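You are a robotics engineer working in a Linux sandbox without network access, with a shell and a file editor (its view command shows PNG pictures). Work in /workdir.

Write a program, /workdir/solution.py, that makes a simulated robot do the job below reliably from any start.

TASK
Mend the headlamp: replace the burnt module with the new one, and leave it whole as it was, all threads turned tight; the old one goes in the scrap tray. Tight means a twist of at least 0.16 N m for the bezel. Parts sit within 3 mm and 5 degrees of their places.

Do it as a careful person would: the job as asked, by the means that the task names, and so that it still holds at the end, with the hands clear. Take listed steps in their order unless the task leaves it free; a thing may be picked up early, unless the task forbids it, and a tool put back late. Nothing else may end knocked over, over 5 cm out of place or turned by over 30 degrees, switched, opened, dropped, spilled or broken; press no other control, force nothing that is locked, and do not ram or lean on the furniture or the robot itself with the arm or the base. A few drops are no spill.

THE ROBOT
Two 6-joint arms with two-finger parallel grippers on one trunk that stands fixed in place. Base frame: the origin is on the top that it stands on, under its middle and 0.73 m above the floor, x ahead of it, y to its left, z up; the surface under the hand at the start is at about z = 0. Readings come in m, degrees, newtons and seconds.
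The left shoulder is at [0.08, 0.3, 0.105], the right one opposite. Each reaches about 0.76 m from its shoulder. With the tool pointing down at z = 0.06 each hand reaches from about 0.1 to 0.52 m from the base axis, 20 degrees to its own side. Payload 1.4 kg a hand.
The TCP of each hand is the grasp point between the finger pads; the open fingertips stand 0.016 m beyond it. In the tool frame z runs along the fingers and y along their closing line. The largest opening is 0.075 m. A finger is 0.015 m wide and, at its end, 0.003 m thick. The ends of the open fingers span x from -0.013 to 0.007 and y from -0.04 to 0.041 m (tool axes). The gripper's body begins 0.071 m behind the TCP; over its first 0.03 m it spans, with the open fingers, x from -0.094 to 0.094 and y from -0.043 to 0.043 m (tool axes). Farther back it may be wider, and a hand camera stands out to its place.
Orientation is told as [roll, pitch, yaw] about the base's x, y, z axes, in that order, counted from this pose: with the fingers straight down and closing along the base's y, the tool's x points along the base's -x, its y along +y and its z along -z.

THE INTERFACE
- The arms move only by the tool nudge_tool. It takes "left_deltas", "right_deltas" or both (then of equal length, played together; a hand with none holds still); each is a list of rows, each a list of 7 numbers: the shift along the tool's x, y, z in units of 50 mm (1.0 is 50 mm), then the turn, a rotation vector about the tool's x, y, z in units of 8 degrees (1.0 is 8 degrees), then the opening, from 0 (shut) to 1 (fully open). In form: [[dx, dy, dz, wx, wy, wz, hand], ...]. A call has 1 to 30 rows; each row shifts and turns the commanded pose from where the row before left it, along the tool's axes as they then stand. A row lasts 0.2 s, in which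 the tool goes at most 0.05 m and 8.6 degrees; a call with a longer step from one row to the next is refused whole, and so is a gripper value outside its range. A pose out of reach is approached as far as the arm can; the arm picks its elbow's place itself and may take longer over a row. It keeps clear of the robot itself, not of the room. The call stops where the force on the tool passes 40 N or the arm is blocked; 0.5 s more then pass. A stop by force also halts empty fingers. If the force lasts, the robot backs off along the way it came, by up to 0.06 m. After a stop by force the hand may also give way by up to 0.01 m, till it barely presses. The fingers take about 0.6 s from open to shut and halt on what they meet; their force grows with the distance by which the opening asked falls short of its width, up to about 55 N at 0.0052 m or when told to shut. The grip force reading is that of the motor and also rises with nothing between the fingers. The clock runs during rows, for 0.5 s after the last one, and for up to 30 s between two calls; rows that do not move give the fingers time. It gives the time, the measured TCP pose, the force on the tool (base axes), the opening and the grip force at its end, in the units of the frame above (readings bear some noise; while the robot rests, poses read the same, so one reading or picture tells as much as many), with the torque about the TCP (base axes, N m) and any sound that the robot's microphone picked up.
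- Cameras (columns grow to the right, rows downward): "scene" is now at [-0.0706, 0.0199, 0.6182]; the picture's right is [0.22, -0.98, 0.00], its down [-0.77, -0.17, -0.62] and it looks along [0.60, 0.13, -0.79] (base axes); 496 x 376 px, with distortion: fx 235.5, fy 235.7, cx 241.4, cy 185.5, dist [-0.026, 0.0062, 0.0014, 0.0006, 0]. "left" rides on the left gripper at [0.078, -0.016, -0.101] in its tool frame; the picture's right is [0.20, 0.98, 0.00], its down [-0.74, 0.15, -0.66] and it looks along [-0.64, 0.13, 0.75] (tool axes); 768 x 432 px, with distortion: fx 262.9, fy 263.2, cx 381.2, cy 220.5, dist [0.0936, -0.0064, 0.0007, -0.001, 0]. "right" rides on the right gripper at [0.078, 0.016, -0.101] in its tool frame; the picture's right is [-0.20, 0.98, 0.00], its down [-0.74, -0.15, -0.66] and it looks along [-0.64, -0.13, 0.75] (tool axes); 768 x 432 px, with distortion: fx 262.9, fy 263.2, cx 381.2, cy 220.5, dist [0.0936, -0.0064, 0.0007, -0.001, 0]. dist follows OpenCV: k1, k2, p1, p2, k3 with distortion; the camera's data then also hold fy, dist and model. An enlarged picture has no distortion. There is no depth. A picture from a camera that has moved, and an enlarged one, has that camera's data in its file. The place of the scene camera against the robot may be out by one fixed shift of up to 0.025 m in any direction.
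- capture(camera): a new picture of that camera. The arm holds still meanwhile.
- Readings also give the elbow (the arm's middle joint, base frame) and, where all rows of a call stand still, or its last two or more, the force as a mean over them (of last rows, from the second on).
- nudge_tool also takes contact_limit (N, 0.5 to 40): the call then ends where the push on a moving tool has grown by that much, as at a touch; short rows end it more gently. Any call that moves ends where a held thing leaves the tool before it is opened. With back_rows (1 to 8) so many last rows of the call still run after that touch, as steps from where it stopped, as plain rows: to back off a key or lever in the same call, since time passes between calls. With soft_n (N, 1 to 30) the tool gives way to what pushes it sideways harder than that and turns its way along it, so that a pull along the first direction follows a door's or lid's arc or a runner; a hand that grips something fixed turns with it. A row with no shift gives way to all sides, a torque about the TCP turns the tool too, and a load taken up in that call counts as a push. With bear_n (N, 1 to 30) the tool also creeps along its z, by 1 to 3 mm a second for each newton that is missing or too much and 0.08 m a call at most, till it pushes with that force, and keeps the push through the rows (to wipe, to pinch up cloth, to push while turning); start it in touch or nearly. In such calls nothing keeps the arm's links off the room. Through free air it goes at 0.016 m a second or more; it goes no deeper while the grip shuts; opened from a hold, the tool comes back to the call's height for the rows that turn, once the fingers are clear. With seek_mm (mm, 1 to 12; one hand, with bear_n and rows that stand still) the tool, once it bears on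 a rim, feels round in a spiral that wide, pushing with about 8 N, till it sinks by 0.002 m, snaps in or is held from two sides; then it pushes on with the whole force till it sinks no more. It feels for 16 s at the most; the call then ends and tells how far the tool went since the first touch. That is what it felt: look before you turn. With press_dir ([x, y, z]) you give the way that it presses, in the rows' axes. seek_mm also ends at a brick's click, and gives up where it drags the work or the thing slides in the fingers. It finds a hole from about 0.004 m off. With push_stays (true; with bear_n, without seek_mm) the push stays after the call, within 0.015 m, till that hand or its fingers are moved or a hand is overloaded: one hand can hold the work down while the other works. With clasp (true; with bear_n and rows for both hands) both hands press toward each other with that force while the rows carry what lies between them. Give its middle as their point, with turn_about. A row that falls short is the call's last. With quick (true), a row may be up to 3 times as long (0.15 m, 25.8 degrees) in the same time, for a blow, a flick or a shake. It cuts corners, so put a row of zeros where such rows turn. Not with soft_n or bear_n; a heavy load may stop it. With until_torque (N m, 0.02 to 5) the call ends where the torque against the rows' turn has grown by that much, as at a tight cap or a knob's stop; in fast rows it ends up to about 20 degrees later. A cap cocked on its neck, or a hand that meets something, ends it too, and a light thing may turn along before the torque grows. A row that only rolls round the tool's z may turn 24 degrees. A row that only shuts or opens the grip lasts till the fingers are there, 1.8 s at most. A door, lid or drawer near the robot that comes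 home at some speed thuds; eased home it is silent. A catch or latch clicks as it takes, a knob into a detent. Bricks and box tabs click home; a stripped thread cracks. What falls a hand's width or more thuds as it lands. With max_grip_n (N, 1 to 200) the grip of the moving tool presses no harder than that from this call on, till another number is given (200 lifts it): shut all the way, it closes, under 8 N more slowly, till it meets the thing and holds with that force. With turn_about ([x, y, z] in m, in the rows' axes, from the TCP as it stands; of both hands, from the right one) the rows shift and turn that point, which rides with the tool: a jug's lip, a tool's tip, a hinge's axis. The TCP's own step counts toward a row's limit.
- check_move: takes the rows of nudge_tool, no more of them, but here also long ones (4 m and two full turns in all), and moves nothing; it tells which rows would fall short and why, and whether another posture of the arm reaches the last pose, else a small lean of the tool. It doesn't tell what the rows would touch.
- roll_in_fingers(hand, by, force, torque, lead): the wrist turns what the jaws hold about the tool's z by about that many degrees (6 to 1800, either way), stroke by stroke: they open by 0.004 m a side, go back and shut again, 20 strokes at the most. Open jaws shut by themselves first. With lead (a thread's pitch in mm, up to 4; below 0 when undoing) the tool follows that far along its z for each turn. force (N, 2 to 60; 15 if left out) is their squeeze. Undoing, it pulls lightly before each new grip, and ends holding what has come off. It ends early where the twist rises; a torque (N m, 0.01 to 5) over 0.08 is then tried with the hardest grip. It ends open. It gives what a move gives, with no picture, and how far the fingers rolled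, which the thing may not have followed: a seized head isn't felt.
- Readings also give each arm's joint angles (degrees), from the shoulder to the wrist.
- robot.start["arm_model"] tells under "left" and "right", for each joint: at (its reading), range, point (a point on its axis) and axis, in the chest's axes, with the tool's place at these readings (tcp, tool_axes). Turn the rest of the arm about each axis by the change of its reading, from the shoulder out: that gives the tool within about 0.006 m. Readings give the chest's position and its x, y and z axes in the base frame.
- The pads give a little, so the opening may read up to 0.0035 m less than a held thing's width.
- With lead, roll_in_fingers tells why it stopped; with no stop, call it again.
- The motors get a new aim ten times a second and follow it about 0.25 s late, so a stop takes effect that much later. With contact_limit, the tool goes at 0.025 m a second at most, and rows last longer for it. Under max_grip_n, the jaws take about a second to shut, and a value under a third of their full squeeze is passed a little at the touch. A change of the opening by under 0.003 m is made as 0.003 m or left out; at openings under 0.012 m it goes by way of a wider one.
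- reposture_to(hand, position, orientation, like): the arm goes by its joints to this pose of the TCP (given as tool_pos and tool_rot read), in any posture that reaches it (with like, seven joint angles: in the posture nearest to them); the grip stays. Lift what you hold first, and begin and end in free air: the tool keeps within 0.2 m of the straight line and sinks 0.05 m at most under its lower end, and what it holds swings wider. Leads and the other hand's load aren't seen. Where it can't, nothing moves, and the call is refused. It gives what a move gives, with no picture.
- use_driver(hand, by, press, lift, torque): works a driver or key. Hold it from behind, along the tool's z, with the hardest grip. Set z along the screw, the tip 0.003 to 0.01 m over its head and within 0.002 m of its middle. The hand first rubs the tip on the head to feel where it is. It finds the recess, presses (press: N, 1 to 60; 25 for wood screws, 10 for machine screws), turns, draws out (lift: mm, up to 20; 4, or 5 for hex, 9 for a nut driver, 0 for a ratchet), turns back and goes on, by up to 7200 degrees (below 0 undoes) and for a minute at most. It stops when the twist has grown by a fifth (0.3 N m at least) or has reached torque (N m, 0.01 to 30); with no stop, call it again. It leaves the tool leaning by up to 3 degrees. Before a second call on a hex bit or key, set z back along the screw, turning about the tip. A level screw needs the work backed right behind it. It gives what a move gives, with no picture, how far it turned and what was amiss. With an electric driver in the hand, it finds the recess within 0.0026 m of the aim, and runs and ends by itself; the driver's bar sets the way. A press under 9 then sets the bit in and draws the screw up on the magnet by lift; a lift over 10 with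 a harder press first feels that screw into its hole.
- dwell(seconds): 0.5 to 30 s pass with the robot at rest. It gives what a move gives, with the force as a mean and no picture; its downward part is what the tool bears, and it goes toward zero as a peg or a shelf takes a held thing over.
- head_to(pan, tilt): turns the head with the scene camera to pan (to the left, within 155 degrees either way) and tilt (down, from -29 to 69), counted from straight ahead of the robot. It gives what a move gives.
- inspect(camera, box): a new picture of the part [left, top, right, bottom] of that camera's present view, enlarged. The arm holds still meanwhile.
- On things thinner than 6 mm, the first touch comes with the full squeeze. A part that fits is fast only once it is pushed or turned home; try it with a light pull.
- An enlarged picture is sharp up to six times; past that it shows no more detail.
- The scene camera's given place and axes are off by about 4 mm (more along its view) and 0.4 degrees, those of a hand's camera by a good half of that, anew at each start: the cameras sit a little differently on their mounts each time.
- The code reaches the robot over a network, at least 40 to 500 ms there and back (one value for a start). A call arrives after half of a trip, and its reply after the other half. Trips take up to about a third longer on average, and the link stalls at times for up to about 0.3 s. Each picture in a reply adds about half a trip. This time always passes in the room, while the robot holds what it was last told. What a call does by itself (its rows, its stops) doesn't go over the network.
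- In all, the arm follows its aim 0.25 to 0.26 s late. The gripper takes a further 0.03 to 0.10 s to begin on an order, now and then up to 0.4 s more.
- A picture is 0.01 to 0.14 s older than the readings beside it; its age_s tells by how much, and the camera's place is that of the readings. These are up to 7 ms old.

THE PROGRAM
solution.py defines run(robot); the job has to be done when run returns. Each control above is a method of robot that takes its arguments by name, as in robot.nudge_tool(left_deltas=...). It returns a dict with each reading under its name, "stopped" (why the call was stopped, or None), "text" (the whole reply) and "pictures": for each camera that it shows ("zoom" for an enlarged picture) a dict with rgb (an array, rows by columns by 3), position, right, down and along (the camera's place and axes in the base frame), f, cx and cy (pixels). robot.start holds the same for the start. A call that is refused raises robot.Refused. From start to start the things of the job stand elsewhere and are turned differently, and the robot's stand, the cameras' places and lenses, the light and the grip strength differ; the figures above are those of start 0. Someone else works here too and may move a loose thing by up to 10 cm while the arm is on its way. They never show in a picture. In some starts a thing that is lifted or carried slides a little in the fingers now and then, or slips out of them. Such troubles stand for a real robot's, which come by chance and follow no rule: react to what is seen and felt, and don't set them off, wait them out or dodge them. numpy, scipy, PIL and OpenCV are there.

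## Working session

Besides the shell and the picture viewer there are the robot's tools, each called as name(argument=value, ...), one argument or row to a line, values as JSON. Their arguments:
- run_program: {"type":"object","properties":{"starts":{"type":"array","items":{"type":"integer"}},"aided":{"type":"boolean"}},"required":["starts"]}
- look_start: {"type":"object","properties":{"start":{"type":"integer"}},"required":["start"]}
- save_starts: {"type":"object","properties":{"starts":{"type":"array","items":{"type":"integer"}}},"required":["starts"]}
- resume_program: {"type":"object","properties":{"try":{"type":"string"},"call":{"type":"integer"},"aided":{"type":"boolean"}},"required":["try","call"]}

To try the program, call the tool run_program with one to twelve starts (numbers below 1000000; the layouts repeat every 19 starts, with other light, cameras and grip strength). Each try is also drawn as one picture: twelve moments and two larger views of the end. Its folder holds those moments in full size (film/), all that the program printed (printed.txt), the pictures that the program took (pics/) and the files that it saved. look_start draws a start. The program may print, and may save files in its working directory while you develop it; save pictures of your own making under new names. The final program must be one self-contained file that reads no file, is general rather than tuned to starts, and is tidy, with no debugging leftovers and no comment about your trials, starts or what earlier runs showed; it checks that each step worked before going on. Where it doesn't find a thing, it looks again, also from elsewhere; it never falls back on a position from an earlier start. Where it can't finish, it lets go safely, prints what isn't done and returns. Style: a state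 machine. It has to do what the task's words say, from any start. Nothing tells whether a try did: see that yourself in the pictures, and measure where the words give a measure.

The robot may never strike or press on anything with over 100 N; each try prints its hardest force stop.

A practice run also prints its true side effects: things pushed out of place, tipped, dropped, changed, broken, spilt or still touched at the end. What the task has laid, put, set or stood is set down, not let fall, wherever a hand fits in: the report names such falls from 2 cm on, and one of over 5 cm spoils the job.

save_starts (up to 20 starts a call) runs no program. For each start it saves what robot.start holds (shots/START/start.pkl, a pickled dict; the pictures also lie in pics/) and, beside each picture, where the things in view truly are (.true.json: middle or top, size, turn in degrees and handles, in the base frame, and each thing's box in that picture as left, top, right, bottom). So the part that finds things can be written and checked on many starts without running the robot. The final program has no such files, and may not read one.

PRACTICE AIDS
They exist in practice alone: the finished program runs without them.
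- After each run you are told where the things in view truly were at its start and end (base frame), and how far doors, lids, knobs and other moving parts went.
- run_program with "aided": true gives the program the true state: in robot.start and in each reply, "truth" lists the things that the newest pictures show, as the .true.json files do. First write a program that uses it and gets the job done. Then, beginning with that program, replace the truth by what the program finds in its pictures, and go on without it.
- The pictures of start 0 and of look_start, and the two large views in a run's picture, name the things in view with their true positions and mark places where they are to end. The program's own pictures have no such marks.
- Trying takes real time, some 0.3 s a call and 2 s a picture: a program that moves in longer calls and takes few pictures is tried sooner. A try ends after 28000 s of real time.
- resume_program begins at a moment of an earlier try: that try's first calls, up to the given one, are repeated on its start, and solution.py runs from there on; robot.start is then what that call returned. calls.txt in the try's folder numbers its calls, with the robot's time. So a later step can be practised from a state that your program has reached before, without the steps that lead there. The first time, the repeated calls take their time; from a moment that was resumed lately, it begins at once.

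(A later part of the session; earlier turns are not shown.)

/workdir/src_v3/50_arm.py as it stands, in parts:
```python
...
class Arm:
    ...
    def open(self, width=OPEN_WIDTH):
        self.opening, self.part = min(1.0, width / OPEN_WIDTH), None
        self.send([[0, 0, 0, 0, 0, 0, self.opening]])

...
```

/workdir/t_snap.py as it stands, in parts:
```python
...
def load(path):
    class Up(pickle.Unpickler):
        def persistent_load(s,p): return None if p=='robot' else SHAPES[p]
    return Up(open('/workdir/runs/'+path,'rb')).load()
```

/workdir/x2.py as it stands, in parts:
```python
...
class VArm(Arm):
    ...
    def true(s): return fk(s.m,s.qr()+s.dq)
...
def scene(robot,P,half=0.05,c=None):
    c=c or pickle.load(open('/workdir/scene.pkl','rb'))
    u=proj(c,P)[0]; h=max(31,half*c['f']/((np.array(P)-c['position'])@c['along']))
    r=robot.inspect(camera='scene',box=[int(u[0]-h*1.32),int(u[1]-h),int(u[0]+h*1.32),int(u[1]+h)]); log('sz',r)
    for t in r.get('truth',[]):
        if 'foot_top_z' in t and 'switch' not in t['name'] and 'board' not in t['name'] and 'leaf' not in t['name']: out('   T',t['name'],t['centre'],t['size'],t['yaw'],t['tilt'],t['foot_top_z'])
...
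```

```bash
cd /workdir && cat dev.py stub.py sh.sh tl.sh vf.py t_top.py; cat exp.py | head -40; ls runs/041_start236 | head -40; cat runs/041_start236/printed.txt | head -30
```

```text
"""Development wrapper: logs calls, fits and the truth."""
import sys,pickle,time,traceback,importlib,numpy as np,cv2
sys.path.insert(0,'/workdir')
import lamp
from lamp import *
np.set_printoptions(suppress=True,linewidth=220,precision=1,floatmode='fixed')
G=dict(clock=0,n=0,truth={},pic=0,Bc=None); FITS=[]; SH=[]
def out(*a):
    with open('dbg.txt','a') as f: print(f"[{G['n']} {G['clock']:.0f}s]",*a,file=f)
def W(p): return (np.asarray(p)+(G['Bc'] if G['Bc'] is not None else 0))*1000
class Rec:
    def __init__(s,r): s.r=r; s.start=r.start; s.Refused=r.Refused; s.see(r.start)
    def see(s,r):
        G['clock']=r.get('clock',G['clock'])
        for t in r.get('truth') or []:
            if 'centre' in t:
                if t['name']=='headlamp board': G['Bc']=np.array([*t['centre'][:2],0])
                if any(k in t['name'] for k in ('switch','board','leaflet')) or 'foot_top_z' not in t: continue
                v=(*t['centre'][:2],t['foot_top_z'][0],t['tilt'])
                if G['truth'].get(t['name'])!=v: out('      TRUTH',t['name'],np.array(v[:3])*1000,'tilt',t['tilt'],'yaw',t['yaw'])
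                G['truth'][t['name']]=v
    def __getattr__(s,name):
        def call(**kw):
            G['n']+=1; r=getattr(s.r,name)(**kw); s.see(r); G['last']=r
            for p in r.get('pictures',{}).values(): p['n']=G['n']
            extra=[l for l in r['text'].split('\n') if any(k in l for k in ('sound','hear','reach','stopp','Stop','click','thud','crack'))]
            if r['stopped'] or extra: out('   NOTE',r['stopped'],extra)
            return r
        return call
def wrap(cls,name,fn,before=None):
    if not hasattr(cls,name): return
    f=getattr(cls,name)
    def g(s,*a,**k):
        pre=before(s,*a,**k) if before else None
        r=f(s,*a,**k); fn(s,r,pre,*a,**k); return r
    setattr(cls,name,g)
def st(a):
    r=G['last']; h=a.held; e=(a.tool[:3,3]-a.calibration.tool(a.goal)[:3,3])*1000
    return f"{a.side[0]} foot {W(h[:3,3])} tilt {lamp.tilt_of(h):.1f} spin {a.spin:.0f} err {e} F {r.get(a.side+'_wrist_force')} tw {a.twist} w {a.width}"
for m in ('move','shake'): wrap(Arm,m,lambda s,r,pre,*a,m=m,**k:out(m,st(s)))
for m in ('open','close'): wrap(Arm,m,lambda s,r,pre,*a,m=m,**k:out(m,st(s),G['last'].get(s.side+'_gripper_force')))
wrap(Arm,'look',lambda s,r,pre:out('  look',s.sure,'jump',(s.tool[:3,3]-pre)*1000,'dq',np.degrees(s.calibration.values[:6])),lambda s:s.tool[:3,3])
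wrap(Arm,'shake',lambda s,r,pre,*a:SH.append((G['n'],s.side,s.part is not None,s.goal,s.angles,s.command)))
wrap(View,'__init__',lambda s,r,pre,p:setattr(s,'n',p.get('n',0)))
def spot(s,r,pre,v,*a,**k): G['sup']=[round(float(x[1]),2) for x in r]; r or isinstance(s,Toppled) or out('    nospot',s.name)
wrap(Shape,'spot',spot)
def fit(s,r,pre,v,p,ex,play):
    tilt,rise=play.tilt,play.rise
    FITS.append(dict(n=v.n,name=s.name,cam=v.pose,pose=r[0],start=p,expected=ex,rise=rise,share=r[1],tilt=tilt,hidden=np.packbits(v.hidden),zoom=not v.lens.any(),truth=dict(G['truth']),Bc=G['Bc']))
    if not v.lens.any(): out('    fit',s.name,W(r[0][:3,3]),'tilt',np.degrees(r[0][:2,2]),f"sup {G['sup']} share {r[1]:.2f}")
wrap(Shape,'fit',fit)
wrap(Job,'plan',lambda s,r,pre,part,*a:out('PLAN',part.name,r[0].side,'lean',round(float(np.degrees(np.arcsin(r[1][0,2])))),r[2]))
wrap(Job,'find',lambda s,r,pre,v,part,shape:out('  find',shape.name,v[-1].n,('array',W(s.feet[part])) if r else None))
wrap(Job,'plan_tumble',lambda s,r,pre,part,p:out('PLAN',part.name,r[0].side,'tumble',np.array(r[1:]),'top',100*p[:3,2],'at',W(p[:3,3])))
SHAPES={s.name:s for s in [*vars(lamp).values(),*TOPPLED.values()] if isinstance(s,Shape)}
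class Pk(pickle.Pickler):
    def persistent_id(s,o): return o.name if isinstance(o,Shape) else 'robot' if isinstance(o,Rec) else None
def snap(job,step):
    out('=====',step.name)
    if job.scene is not None:
        for k in ('tones','slopes','board','rim','board_tones'): job.scene.__dict__.pop(k,None)
    Pk(open(f"state_{G['n']}_{step.name}.pkl",'wb')).dump((job,{k:G[k] for k in ('n','truth','Bc','clock')}))
def load_state(robot,path):
    rec=Rec(robot)
    class Up(pickle.Unpickler):
        def persistent_load(s,p): return rec if p=='robot' else SHAPES[p]
    job,g=Up(open('/workdir/runs/'+path,'rb')).load(); G.update(g); G['last']=robot.start; job.toppled=set(job.__dict__.get('toppled',())); job.__dict__.setdefault('tops',{})
    return job
for step in Step: wrap(Job,step.name.lower(),lambda *a,**k:None,lambda s,step=step:snap(s,step))
for name in ('find_tray','find_lamp'):
    def g(v,f=getattr(lamp,name),name=name):
        r=f(v); out('  '+name,v.n,None if r is None else W(r)); return r
    setattr(lamp,name,g)
def sb(l,a,b,f=lamp.stays_behind):
    r=f(l,a,b); out('  stays_behind',r); FITS.append(dict(name='stays',lamp=l,n=[a.n,b.n],cams=[a.pose,b.pose],hidden=[np.packbits(v.hidden) for v in (a,b)],r=r)); return r
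lamp.stays_behind=sb
_t=Trouble.__init__
def ti(s,*a): _t(s,*a); out('!!!! TROUBLE',*a)
Trouble.__init__=ti
def run(robot,state=None,script=None):
    t=time.time()
    try:
        if state is None: lamp.run(Rec(robot))
        elif script is None: load_state(robot,state).run()
        else: script(load_state(robot,state))
    except Exception: out(traceback.format_exc()); print(traceback.format_exc()[-600:])
    finally: out('END real',round(time.time()-t)); pickle.dump(FITS,open('fits.pkl','wb')); pickle.dump(SH,open('shakes.pkl','wb'))
import sys
sys.path.insert(0,'/workdir')
import dev
from exp import SCRIPTS
def run(robot):
    t=robot.start['clock']
    dev.run(robot,*(SCRIPTS[min(SCRIPTS,key=lambda k:abs(k-t))] if t>1 else ()))
#!/bin/bash
# sh.sh RUN FROM_STEP [TO_STEP]: compact log, best fit only
python3 - "$@" <<'P'
import sys,re
run,a=sys.argv[1:3]; b=sys.argv[3] if len(sys.argv)>3 else '@@@'
L=open(f'/workdir/runs/{run}/dbg.txt').read().split('\n'); on=False; out=[]
for l in L:
    n=int(l[1:].split()[0]) if l.startswith('[') else -1
    if (a.isdigit() and n>=int(a)) or '===== '+a in l: on=True
    if on and ((b.isdigit() and n>int(b)) or '===== '+b in l): break
    if not on: continue
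    l=re.sub(r' dq \[.*','',l); l=re.sub(r' sup \[.*?\]','',l); l=re.sub(r' +',' ',l)
    if 'look True' in l: continue
    if ' fit ' in l and out and out[-1].split('[')[1]==l.split('[')[1]:
        if float(l.split()[-1])>float(out[-1].split()[-1]): out[-1]=l
        continue
    out.append(l)
print('\n'.join(out))
P
#!/bin/bash
# tl.sh RUN FROM: log of toppled handling
./sh.sh "$@" | grep -E "TRUTH|TROUBLE|tumble|find .*array|####|STANDS|GONE|NOTE|Error" | cut -c1-150 | python3 -c "
import sys,re
last={}
for l in sys.stdin:
    m=re.search(r'TRUTH (.*?) \[(.*)\] tilt (\d+)',l)
    if m:
        t=int(m[3])
        if abs(last.get(m[1],0)-t)<5: continue
        last[m[1]]=t
    print(l.rstrip().replace(\"('array', array(\",''))"
"""python3 vf.py run n1 n2 ... : draws the fits of these calls"""
from t_cal import *
import sys,os,lamp
SH={s.name:s for s in vars(lamp).values() if isinstance(s,Shape)}
def load(run):
    calls=[l.split() for l in open(f'/workdir/runs/{run}/calls.txt')]; ns=[int(c[0]) for c in calls if c[-1] in('capture','inspect')]
    fs=sorted((f for f in glob.glob(f'/workdir/runs/{run}/pics/*.png') if not os.path.basename(f).startswith('000')),key=lambda f:int(os.path.basename(f).split('_')[0]))
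    return dict(zip(ns[len(ns)-len(fs):],fs))
def pic(f):
    p=json.load(open(f[:-4]+'.json')); p['rgb']=cv2.imread(f)[...,::-1]; return p
def view(files,F):
    v=View(pic(files[F['n']])); v.pose=F['cam']; v.hidden=np.resize(np.unpackbits(F["hidden"]),v.hidden.size).reshape(v.hidden.shape).copy(); return v
def draw(v,sh,pose,im=None):
    im=np.clip(v.rgb*(1-.25*v.hidden[...,None]),0,255).astype(np.uint8).copy() if im is None else im
    pts,ways,r=sh.outline(pose,v.pose[:3,3],8); px,n=v.normals(apply(pose,pts),ways@pose[:3,:3].T); f,cl=v.edges(px,n,3,r)
    for p,g,c,s in zip(px,f,cl,v.shows(px)):
        m=np.linalg.norm(p-g)
        if s: cv2.circle(im,tuple(np.round(p*16).astype(int)),16,(0,255,0) if c and m<1 else (255,255,0) if c else (255,0,0),-1,cv2.LINE_AA,4)
    return im
if __name__=='__main__':
    ims=[]
    for a in sys.argv[1:]:
        if '_' in a: run=a; files=load(run); Fs=pickle.load(open(f'runs/{run}/fits.pkl','rb')); continue
        n=int(a); im=None
        for F in Fs:
            if F['name']!='stays' and F['n']==n: im=draw(view(files,F),SH[F['name']],F['pose'],im)
        ims.append(pic(files[n])['rgb'].copy() if im is None else im)
    mont(ims,'pics/m.png',2)
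"""python3 t_top.py RUN STATE PARTNAME n1 n2.. : offline toppled search in these pictures"""
from vf import *
import t_snap,time,re
def placed(job,files,n):
    p=pic(files[n]); v=View(p); side=os.path.basename(files[n]).split('_')[1].split('.')[0]
    if side not in('left','right'): v.pose=job.scene.pose; return v
    a=[a for a in job.arms if a.side==side][0]; goal=v.told@np.linalg.inv(a.told_mount)
    seeds=[np.r_[a.chain.home[:5],s]+np.r_[b,0,0,0,0,0] for s in(-1.5,0,1.5) for b in(-1,0,1)]
    low,high=a.calibration.bounds()
    a.angles=min((a.chain.inverse(goal,s,low-.05,high+.05) for s in seeds),key=lambda q:np.abs(a.chain.forward(q)-goal).sum())
    a.width=.052; a.calibration.learn(v,a.angles,a.mount); return a.placed(p)
def truth(run,name,n):
    last=None
    for l in open(f'runs/{run}/dbg.txt'):
        if 'TRUTH '+name in l and l[0]=='[' and int(l[1:].split()[0])<=n: last=l.split(name)[1].strip()
    return last
if __name__=='__main__':
    run,state,name,*ns=sys.argv[1:]
    job,G=t_snap.load(state); job.toppled=set(); job.tops={}; files=load(run); part=SH[name]; ims=[]
    for group in ns:
        group=list(map(int,group.split(','))); vs=[placed(job,files,n) for n in group]; t=time.time(); job.feet.pop(part,None)
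        ups=[job.find([v],part,part) for v in vs]; tops=[job.find([v],part,TOPPLED[part]) for v in vs]
        tr=truth(run,name,group[0]); foot=job.feet.get(part) if any(tops) else job.ground(np.array([float(x) for x in tr[1:].split(']')[0].split()])/1000-G['Bc'])
        p=TOPPLED[part].judge(vs,foot)[0]
        print(group,'up',ups,'top',tops,None if p is None else ((p[:3,3]+G['Bc'])*1000,p[:3,2]*100,TOPPLED[part].top_way(vs,p)*100),'%.1fs'%(time.time()-t),'| true',tr)
        for v in vs:
            q=frame(origin=foot) if p is None else p
            im=np.uint8(v.rgb).copy() if p is None else draw(v,TOPPLED[part],p); c=v.project(q[:3,3]).astype(int); cv2.line(im,tuple(c),tuple(v.project(q[:3,3]+q[:3,2]*.02).astype(int)),(0,255,255),1)
            im=np.pad(im,((90,90),(90,90),(0,0)))[c[1]:c[1]+180,c[0]:c[0]+180]; ims.append(cv2.resize(im,None,fx=1.4,fy=1.4,interpolation=cv2.INTER_CUBIC))
    if ims: mont(ims,'pics/m.png',6)
from dev import *
def stand_up(job,part,first=None,rounds=9):
    for i in range(rounds):
        try:
            if i==0 and first: first()
            elif job.toppled: job.right()
            elif part not in job.feet: out('GONE',part.name); return False
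            else: job.approach(part,job.feet[part]); out('STANDS',part.name); return True
        except Trouble as t:
            job.recover()
            if 'nowhere' in str(t): return False
def topple(job,part,forget=False):
    real=Job.study; job.toppled.clear()
    def fake(s,p): Job.study=real; return frame(FINGERS_DOWN,job.feet[part]+min(part.pads,part.height/2)*UP)
    def first():
        job.approach(part,job.feet[part])
        job.toppled.add(part); Job.study=fake
        try: job.right()
        finally:
            if forget: job.tops.clear()
    out('######## TOPPLE',part.name); return stand_up(job,part,first)
def s227(job):
    stand_up(job,NEW_MODULE,lambda:job.search(job.arms[0],NEW_MODULE))
    job.park(OLD_MODULE)
    if topple(job,OLD_MODULE,True): job.scrap_old()
    topple(job,BEZEL); topple(job,OPTICS,True)
SCRIPTS={286:('032_start227/state_196_FIT_NEW.pkl',s227)}
def s219(job):
    arm=job.approach(OPTICS,job.feet[OPTICS]); spin=arm.spin; res=[]
    for lean in (0,10,18,25):
        for pads,sq in ((8,15),(11,15),(14,15),(17,15),(14,25)):
            try:
                job.hover(arm,OPTICS,hold_for(pads/1000,lean),spin); job.reach_round(arm,OPTICS); arm.settle(job.feet[OPTICS]); arm.close(OPTICS,sq)
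                z=arm.held[2,3]; w=arm.width; foot=at_height(arm.held[:3,3],.012)
                arm.move(foot+.006*UP,step=.002); arm.look()
                res.append((lean,pads,sq,round(z*1000,1),w,G['truth']['reflector'][2],G['truth']['lens'][2])); out('RES',res[-1])
                arm.move(foot-.001*UP,step=.002); arm.open(.06)
            except Trouble: arm.open(.06); job.recover()
SCRIPTS[296]=('032_start219/state_190_FIT_OPTICS.pkl',s219)
def s219b(job):
calls.txt
dbg.txt
film
film.png
fits.pkl
pics
printed.txt
shakes.pkl
solution.py
state_0_SURVEY.pkl
state_119_PARK_OPTICS.pkl
state_151_RECOVER.pkl
state_152_JOIN_OPTICS.pkl
state_176_RECOVER.pkl
state_176_RIGHT.pkl
state_202_RECOVER.pkl
state_202_RIGHT.pkl
state_228_RECOVER.pkl
state_228_RIGHT.pkl
state_22_UNSCREW.pkl
state_254_RECOVER.pkl
state_254_RIGHT.pkl
state_280_RECOVER.pkl
state_280_RIGHT.pkl
state_305_RECOVER.pkl
state_305_RIGHT.pkl
state_331_RECOVER.pkl
state_331_RIGHT.pkl
state_356_RECOVER.pkl
state_356_RIGHT.pkl
state_382_RECOVER.pkl
state_382_RIGHT.pkl
state_407_RECOVER.pkl
state_88_PARK_BEZEL.pkl
Trying to take off the reflector and lens: the lens has come off the reflector.
Trying to put the lens back on the reflector: the reflector has toppled.
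Trying to stand up what has toppled: the reflector has toppled.
Trying to stand up what has toppled: the reflector has toppled.
Trying to stand up what has toppled: the reflector has toppled.
Trying to stand up what has toppled: the reflector has toppled.
Trying to stand up what has toppled: the reflector has toppled.
Trying to stand up what has toppled: the reflector has toppled.
Trying to stand up what has toppled: the reflector has toppled.
Trying to stand up what has toppled: the reflector has toppled.
Trying to stand up what has toppled: the reflector has toppled.
Not done: stand up what has toppled; put the lens back on the reflector; put the burnt module in the scrap tray; put in the new module; put back the reflector and lens; put back the bezel; screw the bezel tight; draw the hands clear.
```

```bash
cd /workdir && cat t_slide2.py; cat runs/041_start235/printed.txt | head -30; ls runs/041_start235 | head -40
```

```text
"""change of part height relative to the hand while held, from the truth"""
import sys,glob,re,collections
W={'bezel':(.044,.048),'lens':(.032,.0355),'reflector':(.032,.0355),'new module':(.021,.025),'burnt module':(.021,.025)}
picks=collections.Counter()
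for d in sorted(sum((glob.glob(f'/workdir/runs/{b}_*') for b in sys.argv[1:]),[])):
    T={}; held=None; ev=[]; step=''
    for l in open(d+'/dbg.txt'):
        if '=====' in l: step=l.split()[-1]
        m=re.search(r'TRUTH (.*?) \[(.*)\] tilt (\d+)',l)
        if m: T[m[1]]=[float(x) for x in m[2].split()]+[int(m[3])]
        m=re.search(r'\] (close|move|shake|open) (\w) foot \[(.*?)\].* w (\S+)',l)
        if 'held thing left' in l and 'TROUBLE' in l and held: ev.append(f"{step[:11]} OUT {list(held)} n{l[1:].split()[0]}"); held=None
        if not m or step in('UNSCREW','TIGHTEN','RECOVER'): 
            if step=='RECOVER': held=None
            continue
        f=[float(x) for x in m[3].split()]; w=float(m[4])
        if m[1]=='close':
            held={k:T[k][2]-f[2] for k,(a,b) in W.items() if k in T and a<w<b and abs(T[k][0]-f[0])+abs(T[k][1]-f[1])<12}; picks[step]+=1; k0=0
        elif m[1]=='open': held=None
        elif held and m[1]=='move':
            k0+=1; dz={k:T[k][2]-f[2]-z for k,z in held.items()}
            if min(dz.values())<-3.6: ev.append(f"{step[:11]} mv{k0} "+' '.join(f'{k[:4]} {v:.0f}' for k,v in dz.items())+f" w{w*1000:.1f} n{l[1:].split()[0]}"); held={k:T[k][2]-f[2] for k in held if dz[k]>-20}
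    if ev: print(d.split('/')[-1][:3],d.split('start')[-1],' | '.join(ev))
print(picks)
Trying to put back the reflector and lens: the reflector is not seen under the lens.
Trying to free the hands: the lens has come off the reflector.
Trying to put the lens back on the reflector: the reflector does not stand as it seemed to.
Trying to stand up what has toppled: the reflector does not lie as it seemed to.
Trying to put the lens back on the reflector: the reflector does not stand as it seemed to.
Trying to stand up what has toppled: the reflector does not lie as it seemed to.
Trying to put the lens back on the reflector: the reflector does not stand as it seemed to.
Trying to stand up what has toppled: the reflector does not lie as it seemed to.
Trying to put the lens back on the reflector: the reflector has toppled.
Trying to stand up what has toppled: the reflector does not lie as it seemed to.
Trying to put the lens back on the reflector: the reflector does not stand as it seemed to.
Trying to stand up what has toppled: the reflector does not lie as it seemed to.
Trying to put the lens back on the reflector: the reflector does not stand as it seemed to.
Trying to stand up what has toppled: the reflector does not lie as it seemed to.
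Trying to put back the reflector and lens: the reflector and lens does not stand as it seemed to.
Trying to stand up what has toppled: the reflector and lens does not lie as it seemed to.
Trying to put back the reflector and lens: the reflector and lens does not stand as it seemed to.
Trying to stand up what has toppled: the reflector and lens does not lie as it seemed to.
Trying to put back the reflector and lens: the reflector and lens does not stand as it seemed to.
Trying to stand up what has toppled: the reflector and lens does not lie as it seemed to.
Not done: put back the reflector and lens; put back the bezel; screw the bezel tight; draw the hands clear.
calls.txt
dbg.txt
film
film.png
fits.pkl
pics
printed.txt
shakes.pkl
solution.py
state_0_SURVEY.pkl
state_127_PARK_OPTICS.pkl
state_167_SCRAP_OLD.pkl
state_196_FIT_NEW.pkl
state_21_UNSCREW.pkl
state_231_FIT_OPTICS.pkl
state_257_RECOVER.pkl
state_271_JOIN_OPTICS.pkl
state_271_RECOVER.pkl
state_326_RECOVER.pkl
state_326_RIGHT.pkl
state_349_JOIN_OPTICS.pkl
state_349_RECOVER.pkl
state_386_RECOVER.pkl
state_386_RIGHT.pkl
state_410_JOIN_OPTICS.pkl
state_410_RECOVER.pkl
state_445_RECOVER.pkl
state_445_RIGHT.pkl
state_461_JOIN_OPTICS.pkl
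state_461_RECOVER.pkl
state_499_RECOVER.pkl
state_499_RIGHT.pkl
state_509_JOIN_OPTICS.pkl
state_509_RECOVER.pkl
state_538_RECOVER.pkl
state_538_RIGHT.pkl
state_548_JOIN_OPTICS.pkl
state_548_RECOVER.pkl
state_595_RECOVER.pkl
state_595_RIGHT.pkl
```

```bash
cd /workdir && ./sh.sh 041_start236 119 180 | cut -c1-170; python3 t_slide2.py 022 024 029 032 041
```

```text
[119 247s] fit bezel [241.2 81.1 11.5] tilt [ 0.0 -0.1] share 0.84
[119 247s] ===== PARK_OPTICS
[119 247s] PLAN reflector and lens left lean 10 0
[120 250s] move l foot [319.7 0.1 96.3] tilt 0.3 spin 0 err [-1.6 1.0 1.0] F [-3.2, 2.8, -2.1] tw 0.02 w 0.0637
[121 252s] open l foot [319.8 0.1 96.4] tilt 0.3 spin 0 err [-1.5 1.0 1.1] F [-2.3, 1.8, -0.4] tw -0.01 w 0.0637 0.1
[123 252s] fit neck's side [319.5 -0.5 42.8] tilt [-0.0 -0.0] share 0.95
[125 252s] fit reflector and lens [319.6 -1.6 53.8] tilt [-0.7 0.4] share 0.80
[126 255s] move l foot [317.3 0.1 96.1] tilt 0.1 spin 0 err [-2.4 1.7 0.9] F [2.2, -2.7, 1.2] tw -0.03 w 0.0637
[127 258s] move l foot [318.7 -2.7 55.1] tilt 0.2 spin 0 err [-1.0 -1.1 1.3] F [-2.2, 1.4, 0.0] tw -0.01 w 0.0637
[128 261s] shake l foot [319.5 -2.0 54.1] tilt 0.1 spin 0 err [-0.2 -0.4 0.4] F [1.7, -1.1, -0.2] tw 0.0 w 0.0637
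[130 261s] fit neck's side [319.6 -0.0 43.3] tilt [ 0.0 -0.1] share 0.99
[132 261s] fit reflector and lens [319.7 -1.3 54.6] tilt [-0.7 0.6] share 0.89
[133 267s] TRUTH reflector [320.0 -1.0 55.0] tilt 0 yaw -90.0
[133 267s] TRUTH lens [319.0 0.0 72.0] tilt 0 yaw -88.0
[133 267s] close l foot [320.3 -1.8 54.2] tilt 0.3 spin 0 err [ 0.0 -1.1 0.4] F [-0.2, -0.1, -0.1] tw 0.01 w 0.034 15.8
[134 268s] TRUTH reflector [319.0 0.0 74.0] tilt 0 yaw -90.0
[134 268s] TRUTH lens [319.0 0.0 91.0] tilt 0 yaw -88.0
[134 268s] move l foot [320.0 -1.9 73.5] tilt 0.2 spin 0 err [-0.3 -0.2 -0.5] F [-3.4, 3.1, -1.2] tw 0.0 w 0.034
[135 268s] TRUTH reflector [320.0 -1.0 75.0] tilt 0 yaw -90.0
[135 268s] TRUTH lens [319.0 0.0 92.0] tilt 0 yaw -88.0
[135 268s] TRUTH burnt module [319.0 0.0 43.0] tilt 0 yaw -91.0
[136 268s] TRUTH lens [320.0 0.0 92.0] tilt 0 yaw -88.0
[136 268s] fit reflector and lens [320.7 -1.4 74.2] tilt [-0.7 0.5] share 0.93
[138 268s] fit reflector's foot [320.2 -1.1 75.0] tilt [-0.5 0.5] share 1.00
[139 273s] TRUTH reflector [369.0 75.0 5.0] tilt 90 yaw -22.0
[139 273s] TRUTH lens [395.0 98.0 87.0] tilt 4 yaw -69.0
[139 273s] move l foot [395.8 100.4 74.7] tilt 0.2 spin 0 err [-0.3 0.4 0.7] F [-2.9, 1.5, -2.0] tw 0.01 w 0.0335
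[140 275s] TRUTH reflector [429.0 50.0 8.0] tilt 90 yaw 158.0
[140 275s] TRUTH lens [395.0 98.0 39.0] tilt 4 yaw -69.0
[140 275s] move l foot [395.9 99.7 26.3] tilt 0.2 spin 0 err [-0.2 -0.3 0.3] F [0.2, 0.2, 0.9] tw -0.03 w 0.0335
[142 275s] fit reflector and lens [394.8 96.9 23.2] tilt [1.0 3.2] share 0.67
[143 277s] TRUTH lens [396.0 102.0 34.0] tilt 1 yaw -68.0
[143 277s] move l foot [396.1 101.3 17.7] tilt 0.2 spin 0 err [ 0.1 1.4 -0.3] F [1.6, -0.9, -0.2] tw 0.01 w 0.0335
[144 279s] TRUTH lens [396.0 102.0 27.0] tilt 1 yaw -68.0
[144 279s] move l foot [395.6 100.5 10.5] tilt 0.2 spin 0 err [-0.4 0.7 -0.0] F [0.5, 0.6, 1.2] tw -0.03 w 0.0335
[145 280s] TRUTH lens [396.0 102.0 12.0] tilt 0 yaw -68.0
[145 280s] open l foot [395.6 100.7 10.4] tilt 0.2 spin 0 err [-0.4 0.8 -0.1] F [-1.0, 1.3, 0.6] tw 0.0 w 0.0516 0.1
[146 282s] move l foot [396.1 101.4 64.2] tilt 0.3 spin 0 err [ 0.5 0.9 -0.9] F [-0.7, 0.6, -1.4] tw 0.0 w 0.0516
[147 282s] nospot reflector and lens
[149 282s] fit reflector [391.0 103.7 13.3] tilt [-0.1 0.1] share 0.28
[151 282s] fit lens [395.9 102.3 10.3] tilt [-0.0 0.1] share 0.99
[151 282s] !!!! TROUBLE the lens has come off the reflector
[151 282s] ===== RECOVER
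[152 287s] move l foot [395.7 102.8 79.5] tilt 0.3 spin 0 err [ 0.2 0.9 -2.4] F [-3.3, 1.6, -1.6] tw 0.01 w 0.0516
[152 287s] ===== JOIN_OPTICS
[152 287s] PLAN reflector left lean 10 0
[153 289s] move l foot [396.2 103.7 80.2] tilt 0.2 spin 0 err [ 0.5 1.0 -1.7] F [1.8, -1.0, 0.6] tw 0.0 w 0.0516
[154 291s] move l foot [319.3 -0.1 85.8] tilt 0.1 spin 0 err [-0.4 1.2 -0.0] F [-2.2, 3.4, -1.0] tw 0.07 w 0.0516
[155 292s] open l foot [319.2 -0.2 85.9] tilt 0.1 spin 0 err [-0.5 1.1 0.1] F [-1.4, 1.5, 0.1] tw 0.01 w 0.0636 0.1
[157 292s] fit neck's side [319.7 -0.3 42.9] tilt [-0.0 -0.1] share 0.99
[158 292s] nospot reflector
[160 292s] fit reflector [306.4 12.0 52.3] tilt [-0.8 -4.0] share 0.44
[161 292s] nospot reflector
[161 292s] nospot reflector
[161 292s] nospot reflector
[161 292s] nospot reflector
[161 292s] find reflector 161 None
[162 301s] move l foot [310.1 383.2 148.9] tilt 0.3 spin 0 err [-1.7 -0.2 -1.1] F [-3.3, -1.8, -2.7] tw -0.02 w 0.0636
[163 301s] nospot reflector
[163 301s] nospot reflector
[163 301s] find reflector 163 None
[164 305s] move l foot [257.0 107.3 169.8] tilt 1.8 spin 0 err [ 0.2 -0.4 0.1] F [-2.0, 2.3, -3.2] tw 0.04 w 0.0636
[165 305s] nospot reflector
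[165 305s] nospot reflector
[165 305s] nospot reflector
[165 305s] nospot reflector
[165 305s] find reflector 165 None
[166 309s] move l foot [256.3 107.3 170.4] tilt 1.2 spin 60 err [-0.5 -0.4 0.6] F [1.0, -0.2, -0.4] tw 0.03 w 0.0636
[167 309s] nospot reflector
[167 309s] nospot reflector
[167 309s] find reflector 167 None
[168 314s] move l foot [256.7 106.9 171.2] tilt 1.4 spin -60 err [-0.2 -0.9 1.4] F [2.1, -1.1, 1.7] tw -0.02 w 0.0636
[169 314s] nospot reflector
[169 314s] nospot reflector
[169 314s] nospot reflector
[169 314s] find reflector 169 None
[170 319s] move l foot [309.8 383.8 149.0] tilt 0.5 spin 0 err [-2.0 0.4 -1.0] F [-1.7, -1.0, -0.9] tw 0.06 w 0.0636
[171 322s] move r foot [ 254.9 -118.5 168.9] tilt 2.0 spin 0 err [-0.2 -0.2 -0.7] F [-2.3, -2.1, -2.5] tw -0.04 w 0.075
[172 322s] nospot reflector
[172 322s] nospot reflector
[172 322s] nospot reflector
[172 322s] nospot reflector
[172 322s] find reflector 172 None
[173 326s] move r foot [ 255.0 -118.7 170.1] tilt 1.7 spin 60 err [-0.1 -0.4 0.3] F [1.8, 1.8, 1.1] tw 0.04 w 0.075
[174 326s] nospot reflector
[174 326s] nospot reflector
[174 326s] nospot reflector
[174 326s] find reflector 174 None
[175 331s] move r foot [ 254.7 -117.9 169.5] tilt 1.4 spin -60 err [-0.4 0.4 -0.3] F [0.1, 1.7, 1.5] tw -0.02 w 0.075
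[176 331s] nospot reflector
[176 331s] nospot reflector
[176 331s] nospot reflector
[176 331s] nospot reflector
[176 331s] find reflector 176 None
[176 331s] find toppled reflector 176 ('array', array([ 409.5, -209.5, 12.0]))
[176 331s] !!!! TROUBLE the reflector has toppled
[176 331s] ===== RECOVER
[176 331s] ===== RIGHT
[177 337s] move r foot [ 409.0 -211.2 60.2] tilt 0.2 spin -90 err [-0.6 -1.6 -0.1] F [-3.3, -0.4, 0.1] tw -0.03 w 0.075
[179 340s] move r foot [ 409.0 -209.6 60.2] tilt 0.2 spin -30 err [-0.4 -0.1 -0.1] F [-4.8, -1.2, -1.7] tw 0.02 w 0.075
022 0 FIT_NEW mv5 new  -4 w22.9 n200
022 18 PARK_OPTICS mv1 lens -1 refl -16 w34.1 n131 | PARK_OPTICS mv2 lens -2 refl -56 w33.5 n134
022 5 PARK_BEZEL mv4 beze -9 w45.7 n106 | PARK_OPTICS mv2 lens -8 refl -7 w33.7 n129
022 8 FIT_NEW mv2 new  -4 w22.9 n190
029 207 FIT_NEW mv2 new  -4 w22.8 n203
029 211 FIT_NEW mv3 new  -4 w23.0 n201
029 213 FIT_OPTICS mv1 lens -24 refl -31 w35.3 n208
029 214 FIT_NEW mv2 new  -5 w23.0 n201
029 215 FIT_OPTICS mv1 lens -5 refl -5 w33.7 n213
029 217 FIT_NEW mv2 new  -5 w22.7 n190
029 218 FIT_BEZEL mv10 beze -6 w45.5 n621
032 207 FIT_OPTICS OUT ['lens', 'reflector'] n217
032 221 FIT_OPTICS OUT ['lens', 'reflector'] n227
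032 222 FIT_OPTICS mv1 lens -2 refl -4 w33.6 n196
032 224 FIT_OPTICS OUT ['lens', 'reflector'] n216 | FIT_OPTICS mv3 lens -4 refl -4 w34.2 n240
032 226 SCRAP_OLD OUT ['burnt module'] n174 | FIT_NEW mv1 new  -4 w22.8 n214 | FIT_OPTICS mv1 lens -0 refl -64 w33.6 n268 | FIT_OPTICS mv1 lens -1 refl -62 w33.7 n322
032 227 FIT_NEW OUT ['new module'] n180 | FIT_NEW OUT ['new module'] n195
041 230 FIT_NEW mv3 new  -5 w22.7 n212
041 234 PARK_OPTICS mv1 lens -7 refl -20 w34.4 n123 | FIT_OPTICS mv1 lens -0 refl -61 w33.2 n289 | JOIN_OPTICS mv2 lens -4 w33.5 n323
041 235 FIT_OPTICS mv2 lens -2 refl -60 w33.4 n248
041 236 PARK_OPTICS mv2 lens -6 refl -70 w33.5 n139
041 237 SCRAP_OLD OUT ['burnt module'] n170
Counter({'FIT_OPTICS': 67, 'PARK_BEZEL': 60, 'SCRAP_OLD': 60, 'PARK_OPTICS': 59, 'FIT_NEW': 59, 'FIT_BEZEL': 55, 'JOIN_OPTICS': 5})
```

```bash
cd /workdir && python3 vf.py 041_start236 163 165 167 169 178 161 && grep -E "find toppled|TRUTH refl" runs/041_start236/dbg.txt | cut -c1-120 | tail -14
```

```text
Traceback (most recent call last):
  File "/workdir/vf.py", line 26, in <module>
    if F['name']!='stays' and F['n']==n: im=draw(view(files,F),SH[F['name']],F['pose'],im)
                                                               ~~^^^^^^^^^^^
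KeyError: 'toppled reflector'
```

View /workdir/pics/m.png

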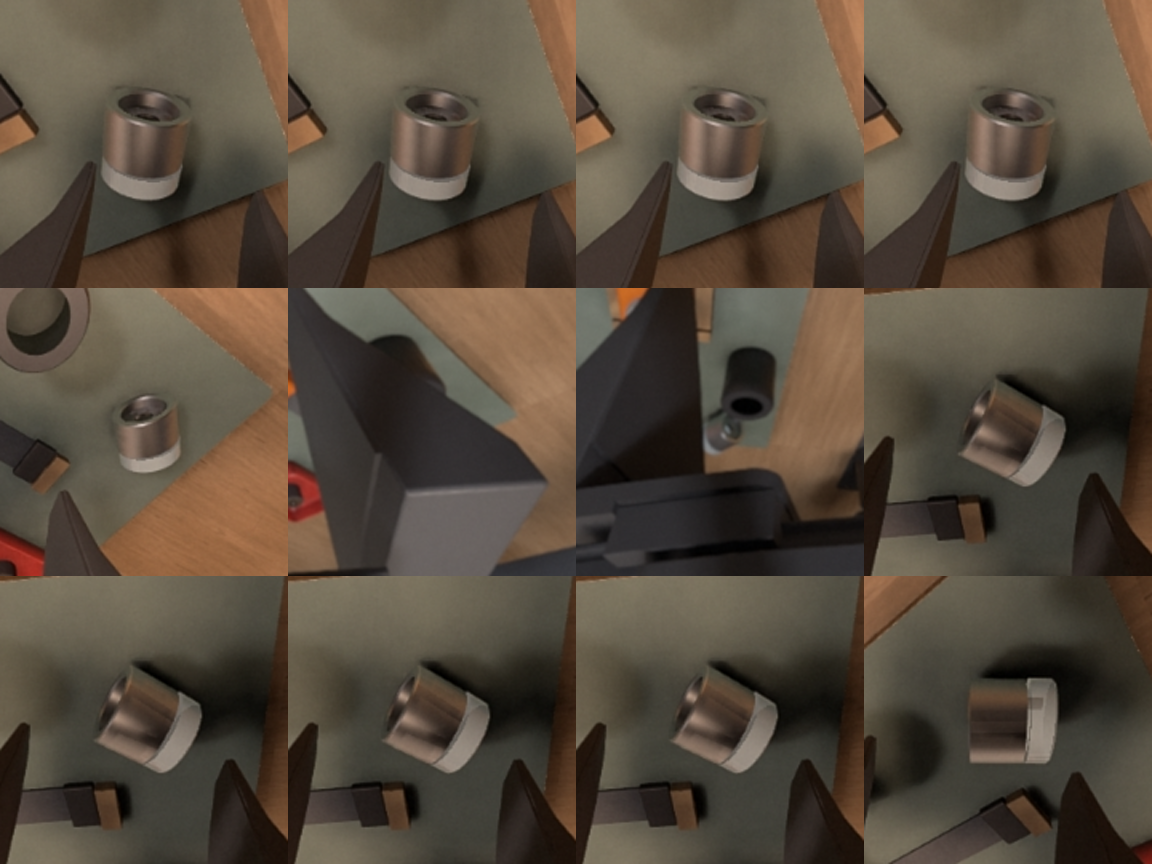

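```bash
cd /workdir && sed -i 's/^SH={s.name:s for s in vars(lamp).values() if isinstance(s,Shape)}/SH={s.name:s for s in [*vars(lamp).values(),*lamp.TOPPLED.values()] if isinstance(s,Shape)}/' vf.py && python3 vf.py 041_start236 163 165 167 169 178 161 && grep -E "find toppled|TRUTH refl" runs/041_start236/dbg.txt | cut -c1-120 | tail -14
```

```text
[134 268s]       TRUTH reflector [319.0   0.0  74.0] tilt 0 yaw -90.0
[135 268s]       TRUTH reflector [320.0  -1.0  75.0] tilt 0 yaw -90.0
[139 273s]       TRUTH reflector [369.0  75.0   5.0] tilt 90 yaw -22.0
[140 275s]       TRUTH reflector [429.0  50.0   8.0] tilt 90 yaw 158.0
[176 331s]   find toppled reflector 176 ('array', array([ 409.5, -209.5,   12.0]))
[202 387s]   find toppled reflector 202 ('array', array([ 456.5, -213.5,   12.0]))
[228 444s]   find toppled reflector 228 ('array', array([ 470.5, -231.5,   12.0]))
[254 500s]   find toppled reflector 254 ('array', array([ 472.5, -233.5,   12.0]))
[280 558s]   find toppled reflector 280 ('array', array([ 458.5, -215.5,   12.0]))
[305 613s]   find toppled reflector 305 ('array', array([ 449.5, -207.5,   12.0]))
[331 669s]   find toppled reflector 331 ('array', array([ 452.5, -208.5,   12.0]))
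[356 724s]   find toppled reflector 356 ('array', array([ 447.5, -200.5,   12.0]))
[382 780s]   find toppled reflector 382 ('array', array([ 452.5, -209.5,   12.0]))
[407 835s]   find toppled reflector 407 ('array', array([ 452.5, -211.5,   12.0]))
```

View /workdir/pics/m.png

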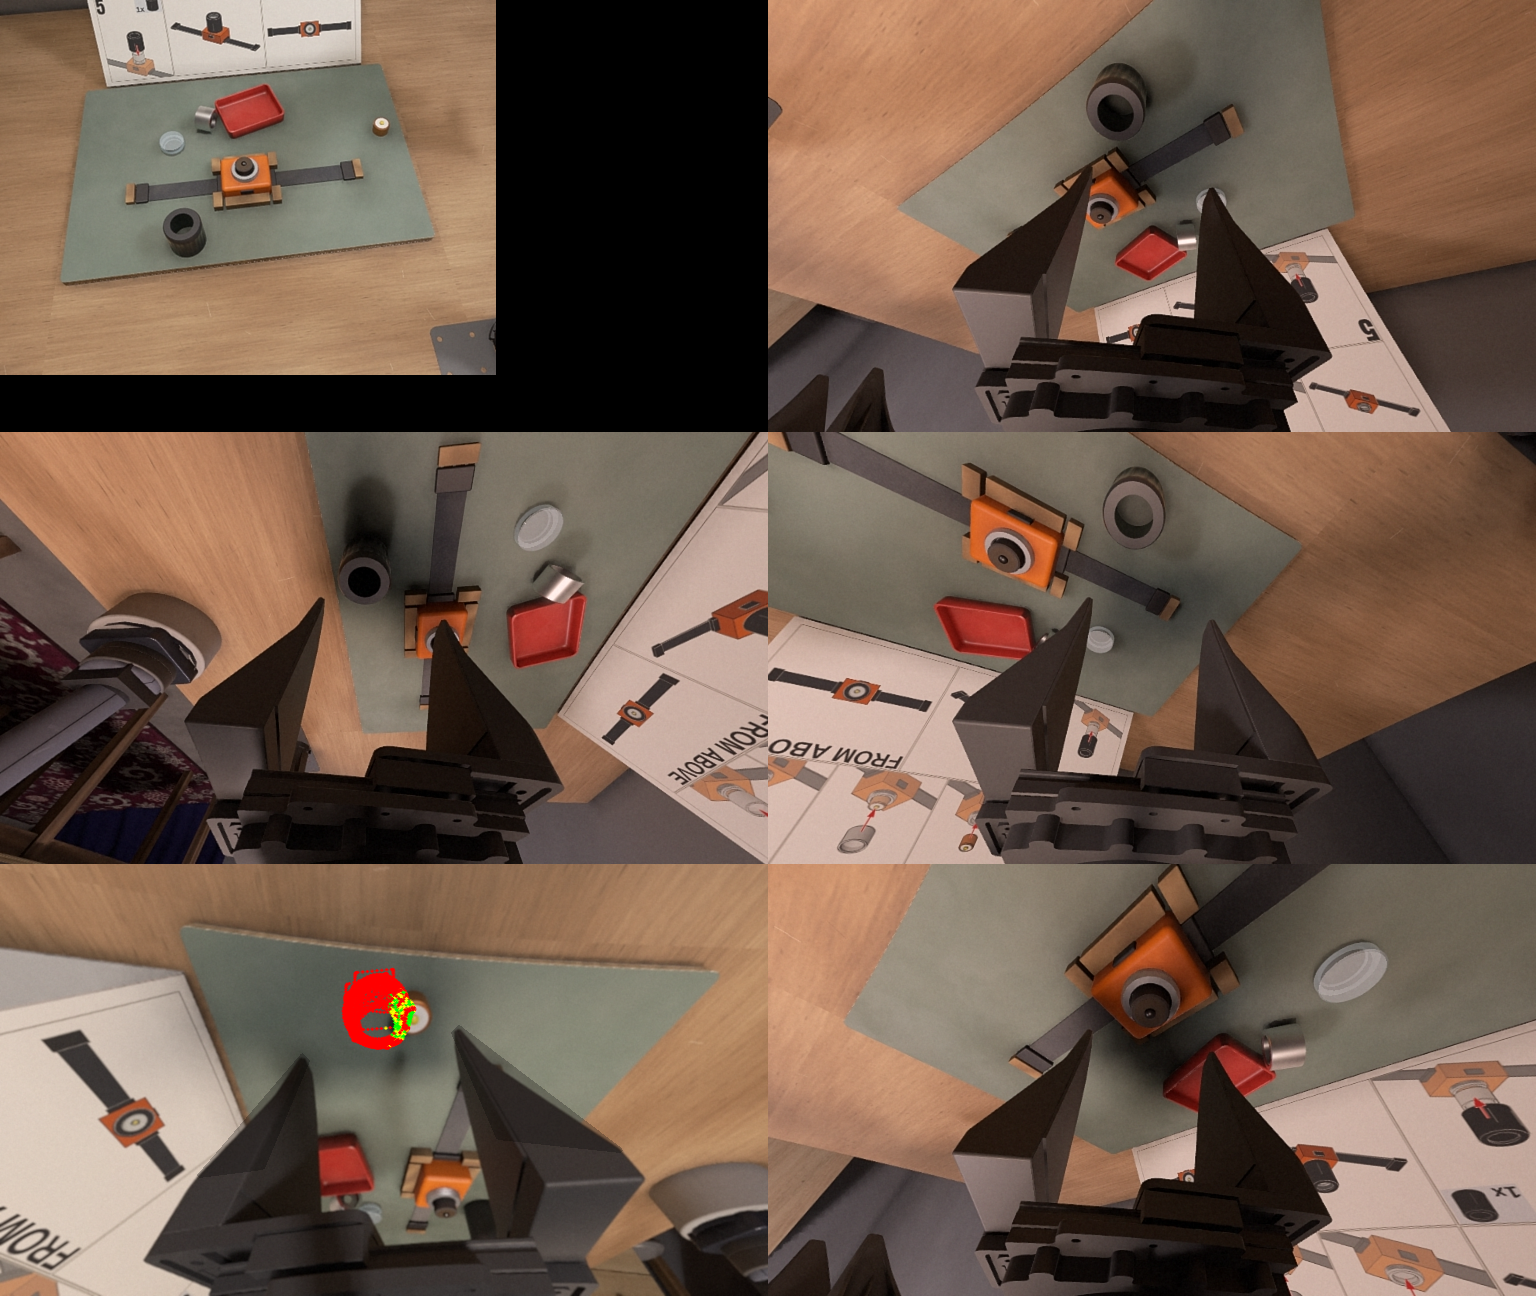

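```bash
cd /workdir && cat t_snap.py && python3 - <<'P'
import json,glob
f=sorted(glob.glob('runs/041_start236/pics/*.json'))
print(f[-3:])
t=json.load(open('shots/8/pics/000_scene.true.json')) if glob.glob('shots/8/pics/*scene.true.json') else None
print(glob.glob('shots/8/*'), glob.glob('shots/8/pics/*'))
for x in (t if isinstance(t,list) else t.get('things',[])): print(x)
P
grep -E "OUT|left the|held thing" -B3 runs/032_start22[1467]/dbg.txt runs/032_start207/dbg.txt runs/041_start237/dbg.txt | grep -E "TRUTH|NOTE" | cut -c1-150
```

```text
import pickle,sys,numpy as np,lamp
from lamp import *
np.set_printoptions(suppress=True,linewidth=200,precision=1,floatmode='fixed')
SHAPES={s.name:s for s in vars(lamp).values() if isinstance(s,Shape)}
def load(path):
    class Up(pickle.Unpickler):
        def persistent_load(s,p): return None if p=='robot' else SHAPES[p]
    return Up(open('/workdir/runs/'+path,'rb')).load()
['runs/041_start236/pics/452_right.json', 'runs/041_start236/pics/454_right.json', 'runs/041_start236/pics/456_right.json']
['shots/8/start.pkl', 'shots/8/pics'] ['shots/8/pics/000_scene.png', 'shots/8/pics/000_left.json', 'shots/8/pics/000_left.png', 'shots/8/pics/000_scene.json', 'shots/8/pics/000_scene.true.json', 'shots/8/pics/000_right.true.json', 'shots/8/pics/000_right.png', 'shots/8/pics/000_left.true.json', 'shots/8/pics/000_right.json']
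{'name': 'new module', 'centre': [0.386, -0.207, 0.023], 'size': [0.024, 0.024, 0.021], 'yaw': 70.0, 'tilt': 0, 'foot_top_z': [0.012, 0.033], 'box': [284, 169, 292, 178]}
{'name': 'lens', 'centre': [0.32, 0.0, 0.08], 'size': [0.035, 0.035, 0.016], 'yaw': -90.0, 'tilt': 0, 'foot_top_z': [0.072, 0.088], 'box': [218, 179, 228, 186]}
{'name': 'bezel', 'centre': [0.32, 0.0, 0.067], 'size': [0.047, 0.047, 0.048], 'yaw': -90.0, 'tilt': 0, 'foot_top_z': [0.043, 0.092], 'box': [214, 176, 231, 199]}
{'name': 'scrap tray', 'top': [0.441, -0.015, 0.016], 'size': [0.082, 0.062], 'yaw': -73.0}
{'name': 'scrap tray', 'centre': [0.441, -0.015, 0.022], 'size': [0.09, 0.07, 0.02], 'yaw': -73.0, 'tilt': 0, 'foot_top_z': [0.012, 0.032], 'box': [210, 153, 242, 177]}
{'name': 'headlamp board', 'centre': [0.365, 0.0, 0.012], 'size': [0.48, 0.32, 0.024], 'yaw': -90.0, 'tilt': 0, 'foot_top_z': [0.0, 0.024], 'box': [139, 144, 311, 242]}
{'name': 'headlamp body', 'centre': [0.319, 0.0, 0.031], 'size': [0.304, 0.054, 0.038], 'yaw': -90.0, 'tilt': 0, 'foot_top_z': [0.012, 0.05], 'box': [173, 185, 274, 206]}
{'name': 'headlamp leaflet', 'centre': [0.633, 0.0, 0.133], 'size': [0.42, 0.193, 0.265], 'yaw': -90.0, 'tilt': 0, 'foot_top_z': [0.0, 0.265], 'box': [143, 51, 280, 153]}
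runs/032_start221/dbg.txt-[227 317s]       TRUTH reflector [241.0 162.0  12.0] tilt 0 yaw -92.0
runs/032_start221/dbg.txt-[227 317s]       TRUTH lens [241.0 162.0  29.0] tilt 0 yaw -80.0
runs/032_start221/dbg.txt:[227 317s]    NOTE stopped in row 8 (left hand): the held thing left the tool; the commanded pose is now the measured one ['
runs/032_start224/dbg.txt-[216 320s]       TRUTH reflector [395.0  81.0  12.0] tilt 0 yaw -84.0
runs/032_start224/dbg.txt-[216 320s]       TRUTH lens [395.0  81.0  29.0] tilt 0 yaw -67.0
runs/032_start224/dbg.txt:[216 320s]    NOTE stopped in row 8 (left hand): the held thing left the tool; the commanded pose is now the measured one ['
runs/032_start226/dbg.txt-[173 270s]       TRUTH burnt module [321.0   0.0  43.0] tilt 0 yaw -88.0
runs/032_start226/dbg.txt-[174 272s]       TRUTH burnt module [320.0   0.0  43.0] tilt 0 yaw -104.0
runs/032_start226/dbg.txt:[174 272s]    NOTE stopped in row 4 (left hand): the held thing left the tool; the commanded pose is now the measured one ['
runs/032_start227/dbg.txt-[179 264s]       TRUTH new module [393.0   4.0  12.0] tilt 0 yaw 124.0
runs/032_start227/dbg.txt-[180 267s]       TRUTH new module [380.0  -1.0  12.0] tilt 0 yaw 124.0
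runs/032_start227/dbg.txt:[180 267s]    NOTE stopped in row 8 (left hand): the held thing left the tool; the commanded pose is now the measured one ['
runs/032_start227/dbg.txt-[194 283s]       TRUTH new module [381.0   0.0  12.0] tilt 0 yaw 124.0
runs/032_start227/dbg.txt-[195 285s]       TRUTH new module [396.0  28.0   8.0] tilt 90 yaw 150.0
runs/032_start227/dbg.txt:[195 285s]    NOTE stopped in row 8 (left hand): the held thing left the tool; the commanded pose is now the measured one ['
runs/032_start207/dbg.txt-[217 308s]       TRUTH reflector [386.0  75.0  12.0] tilt 0 yaw -75.0
runs/032_start207/dbg.txt-[217 308s]       TRUTH lens [385.0  74.0  29.0] tilt 0 yaw -76.0
runs/032_start207/dbg.txt:[217 308s]    NOTE stopped in row 8 (left hand): the held thing left the tool; the commanded pose is now the measured one ['
runs/041_start237/dbg.txt-[170 312s]       TRUTH burnt module [270.0 -99.0  43.0] tilt 0 yaw -99.0
runs/041_start237/dbg.txt:[170 312s]    NOTE stopped in row 4 (left hand): the held thing left the tool; the commanded pose is now the measured one ['
```

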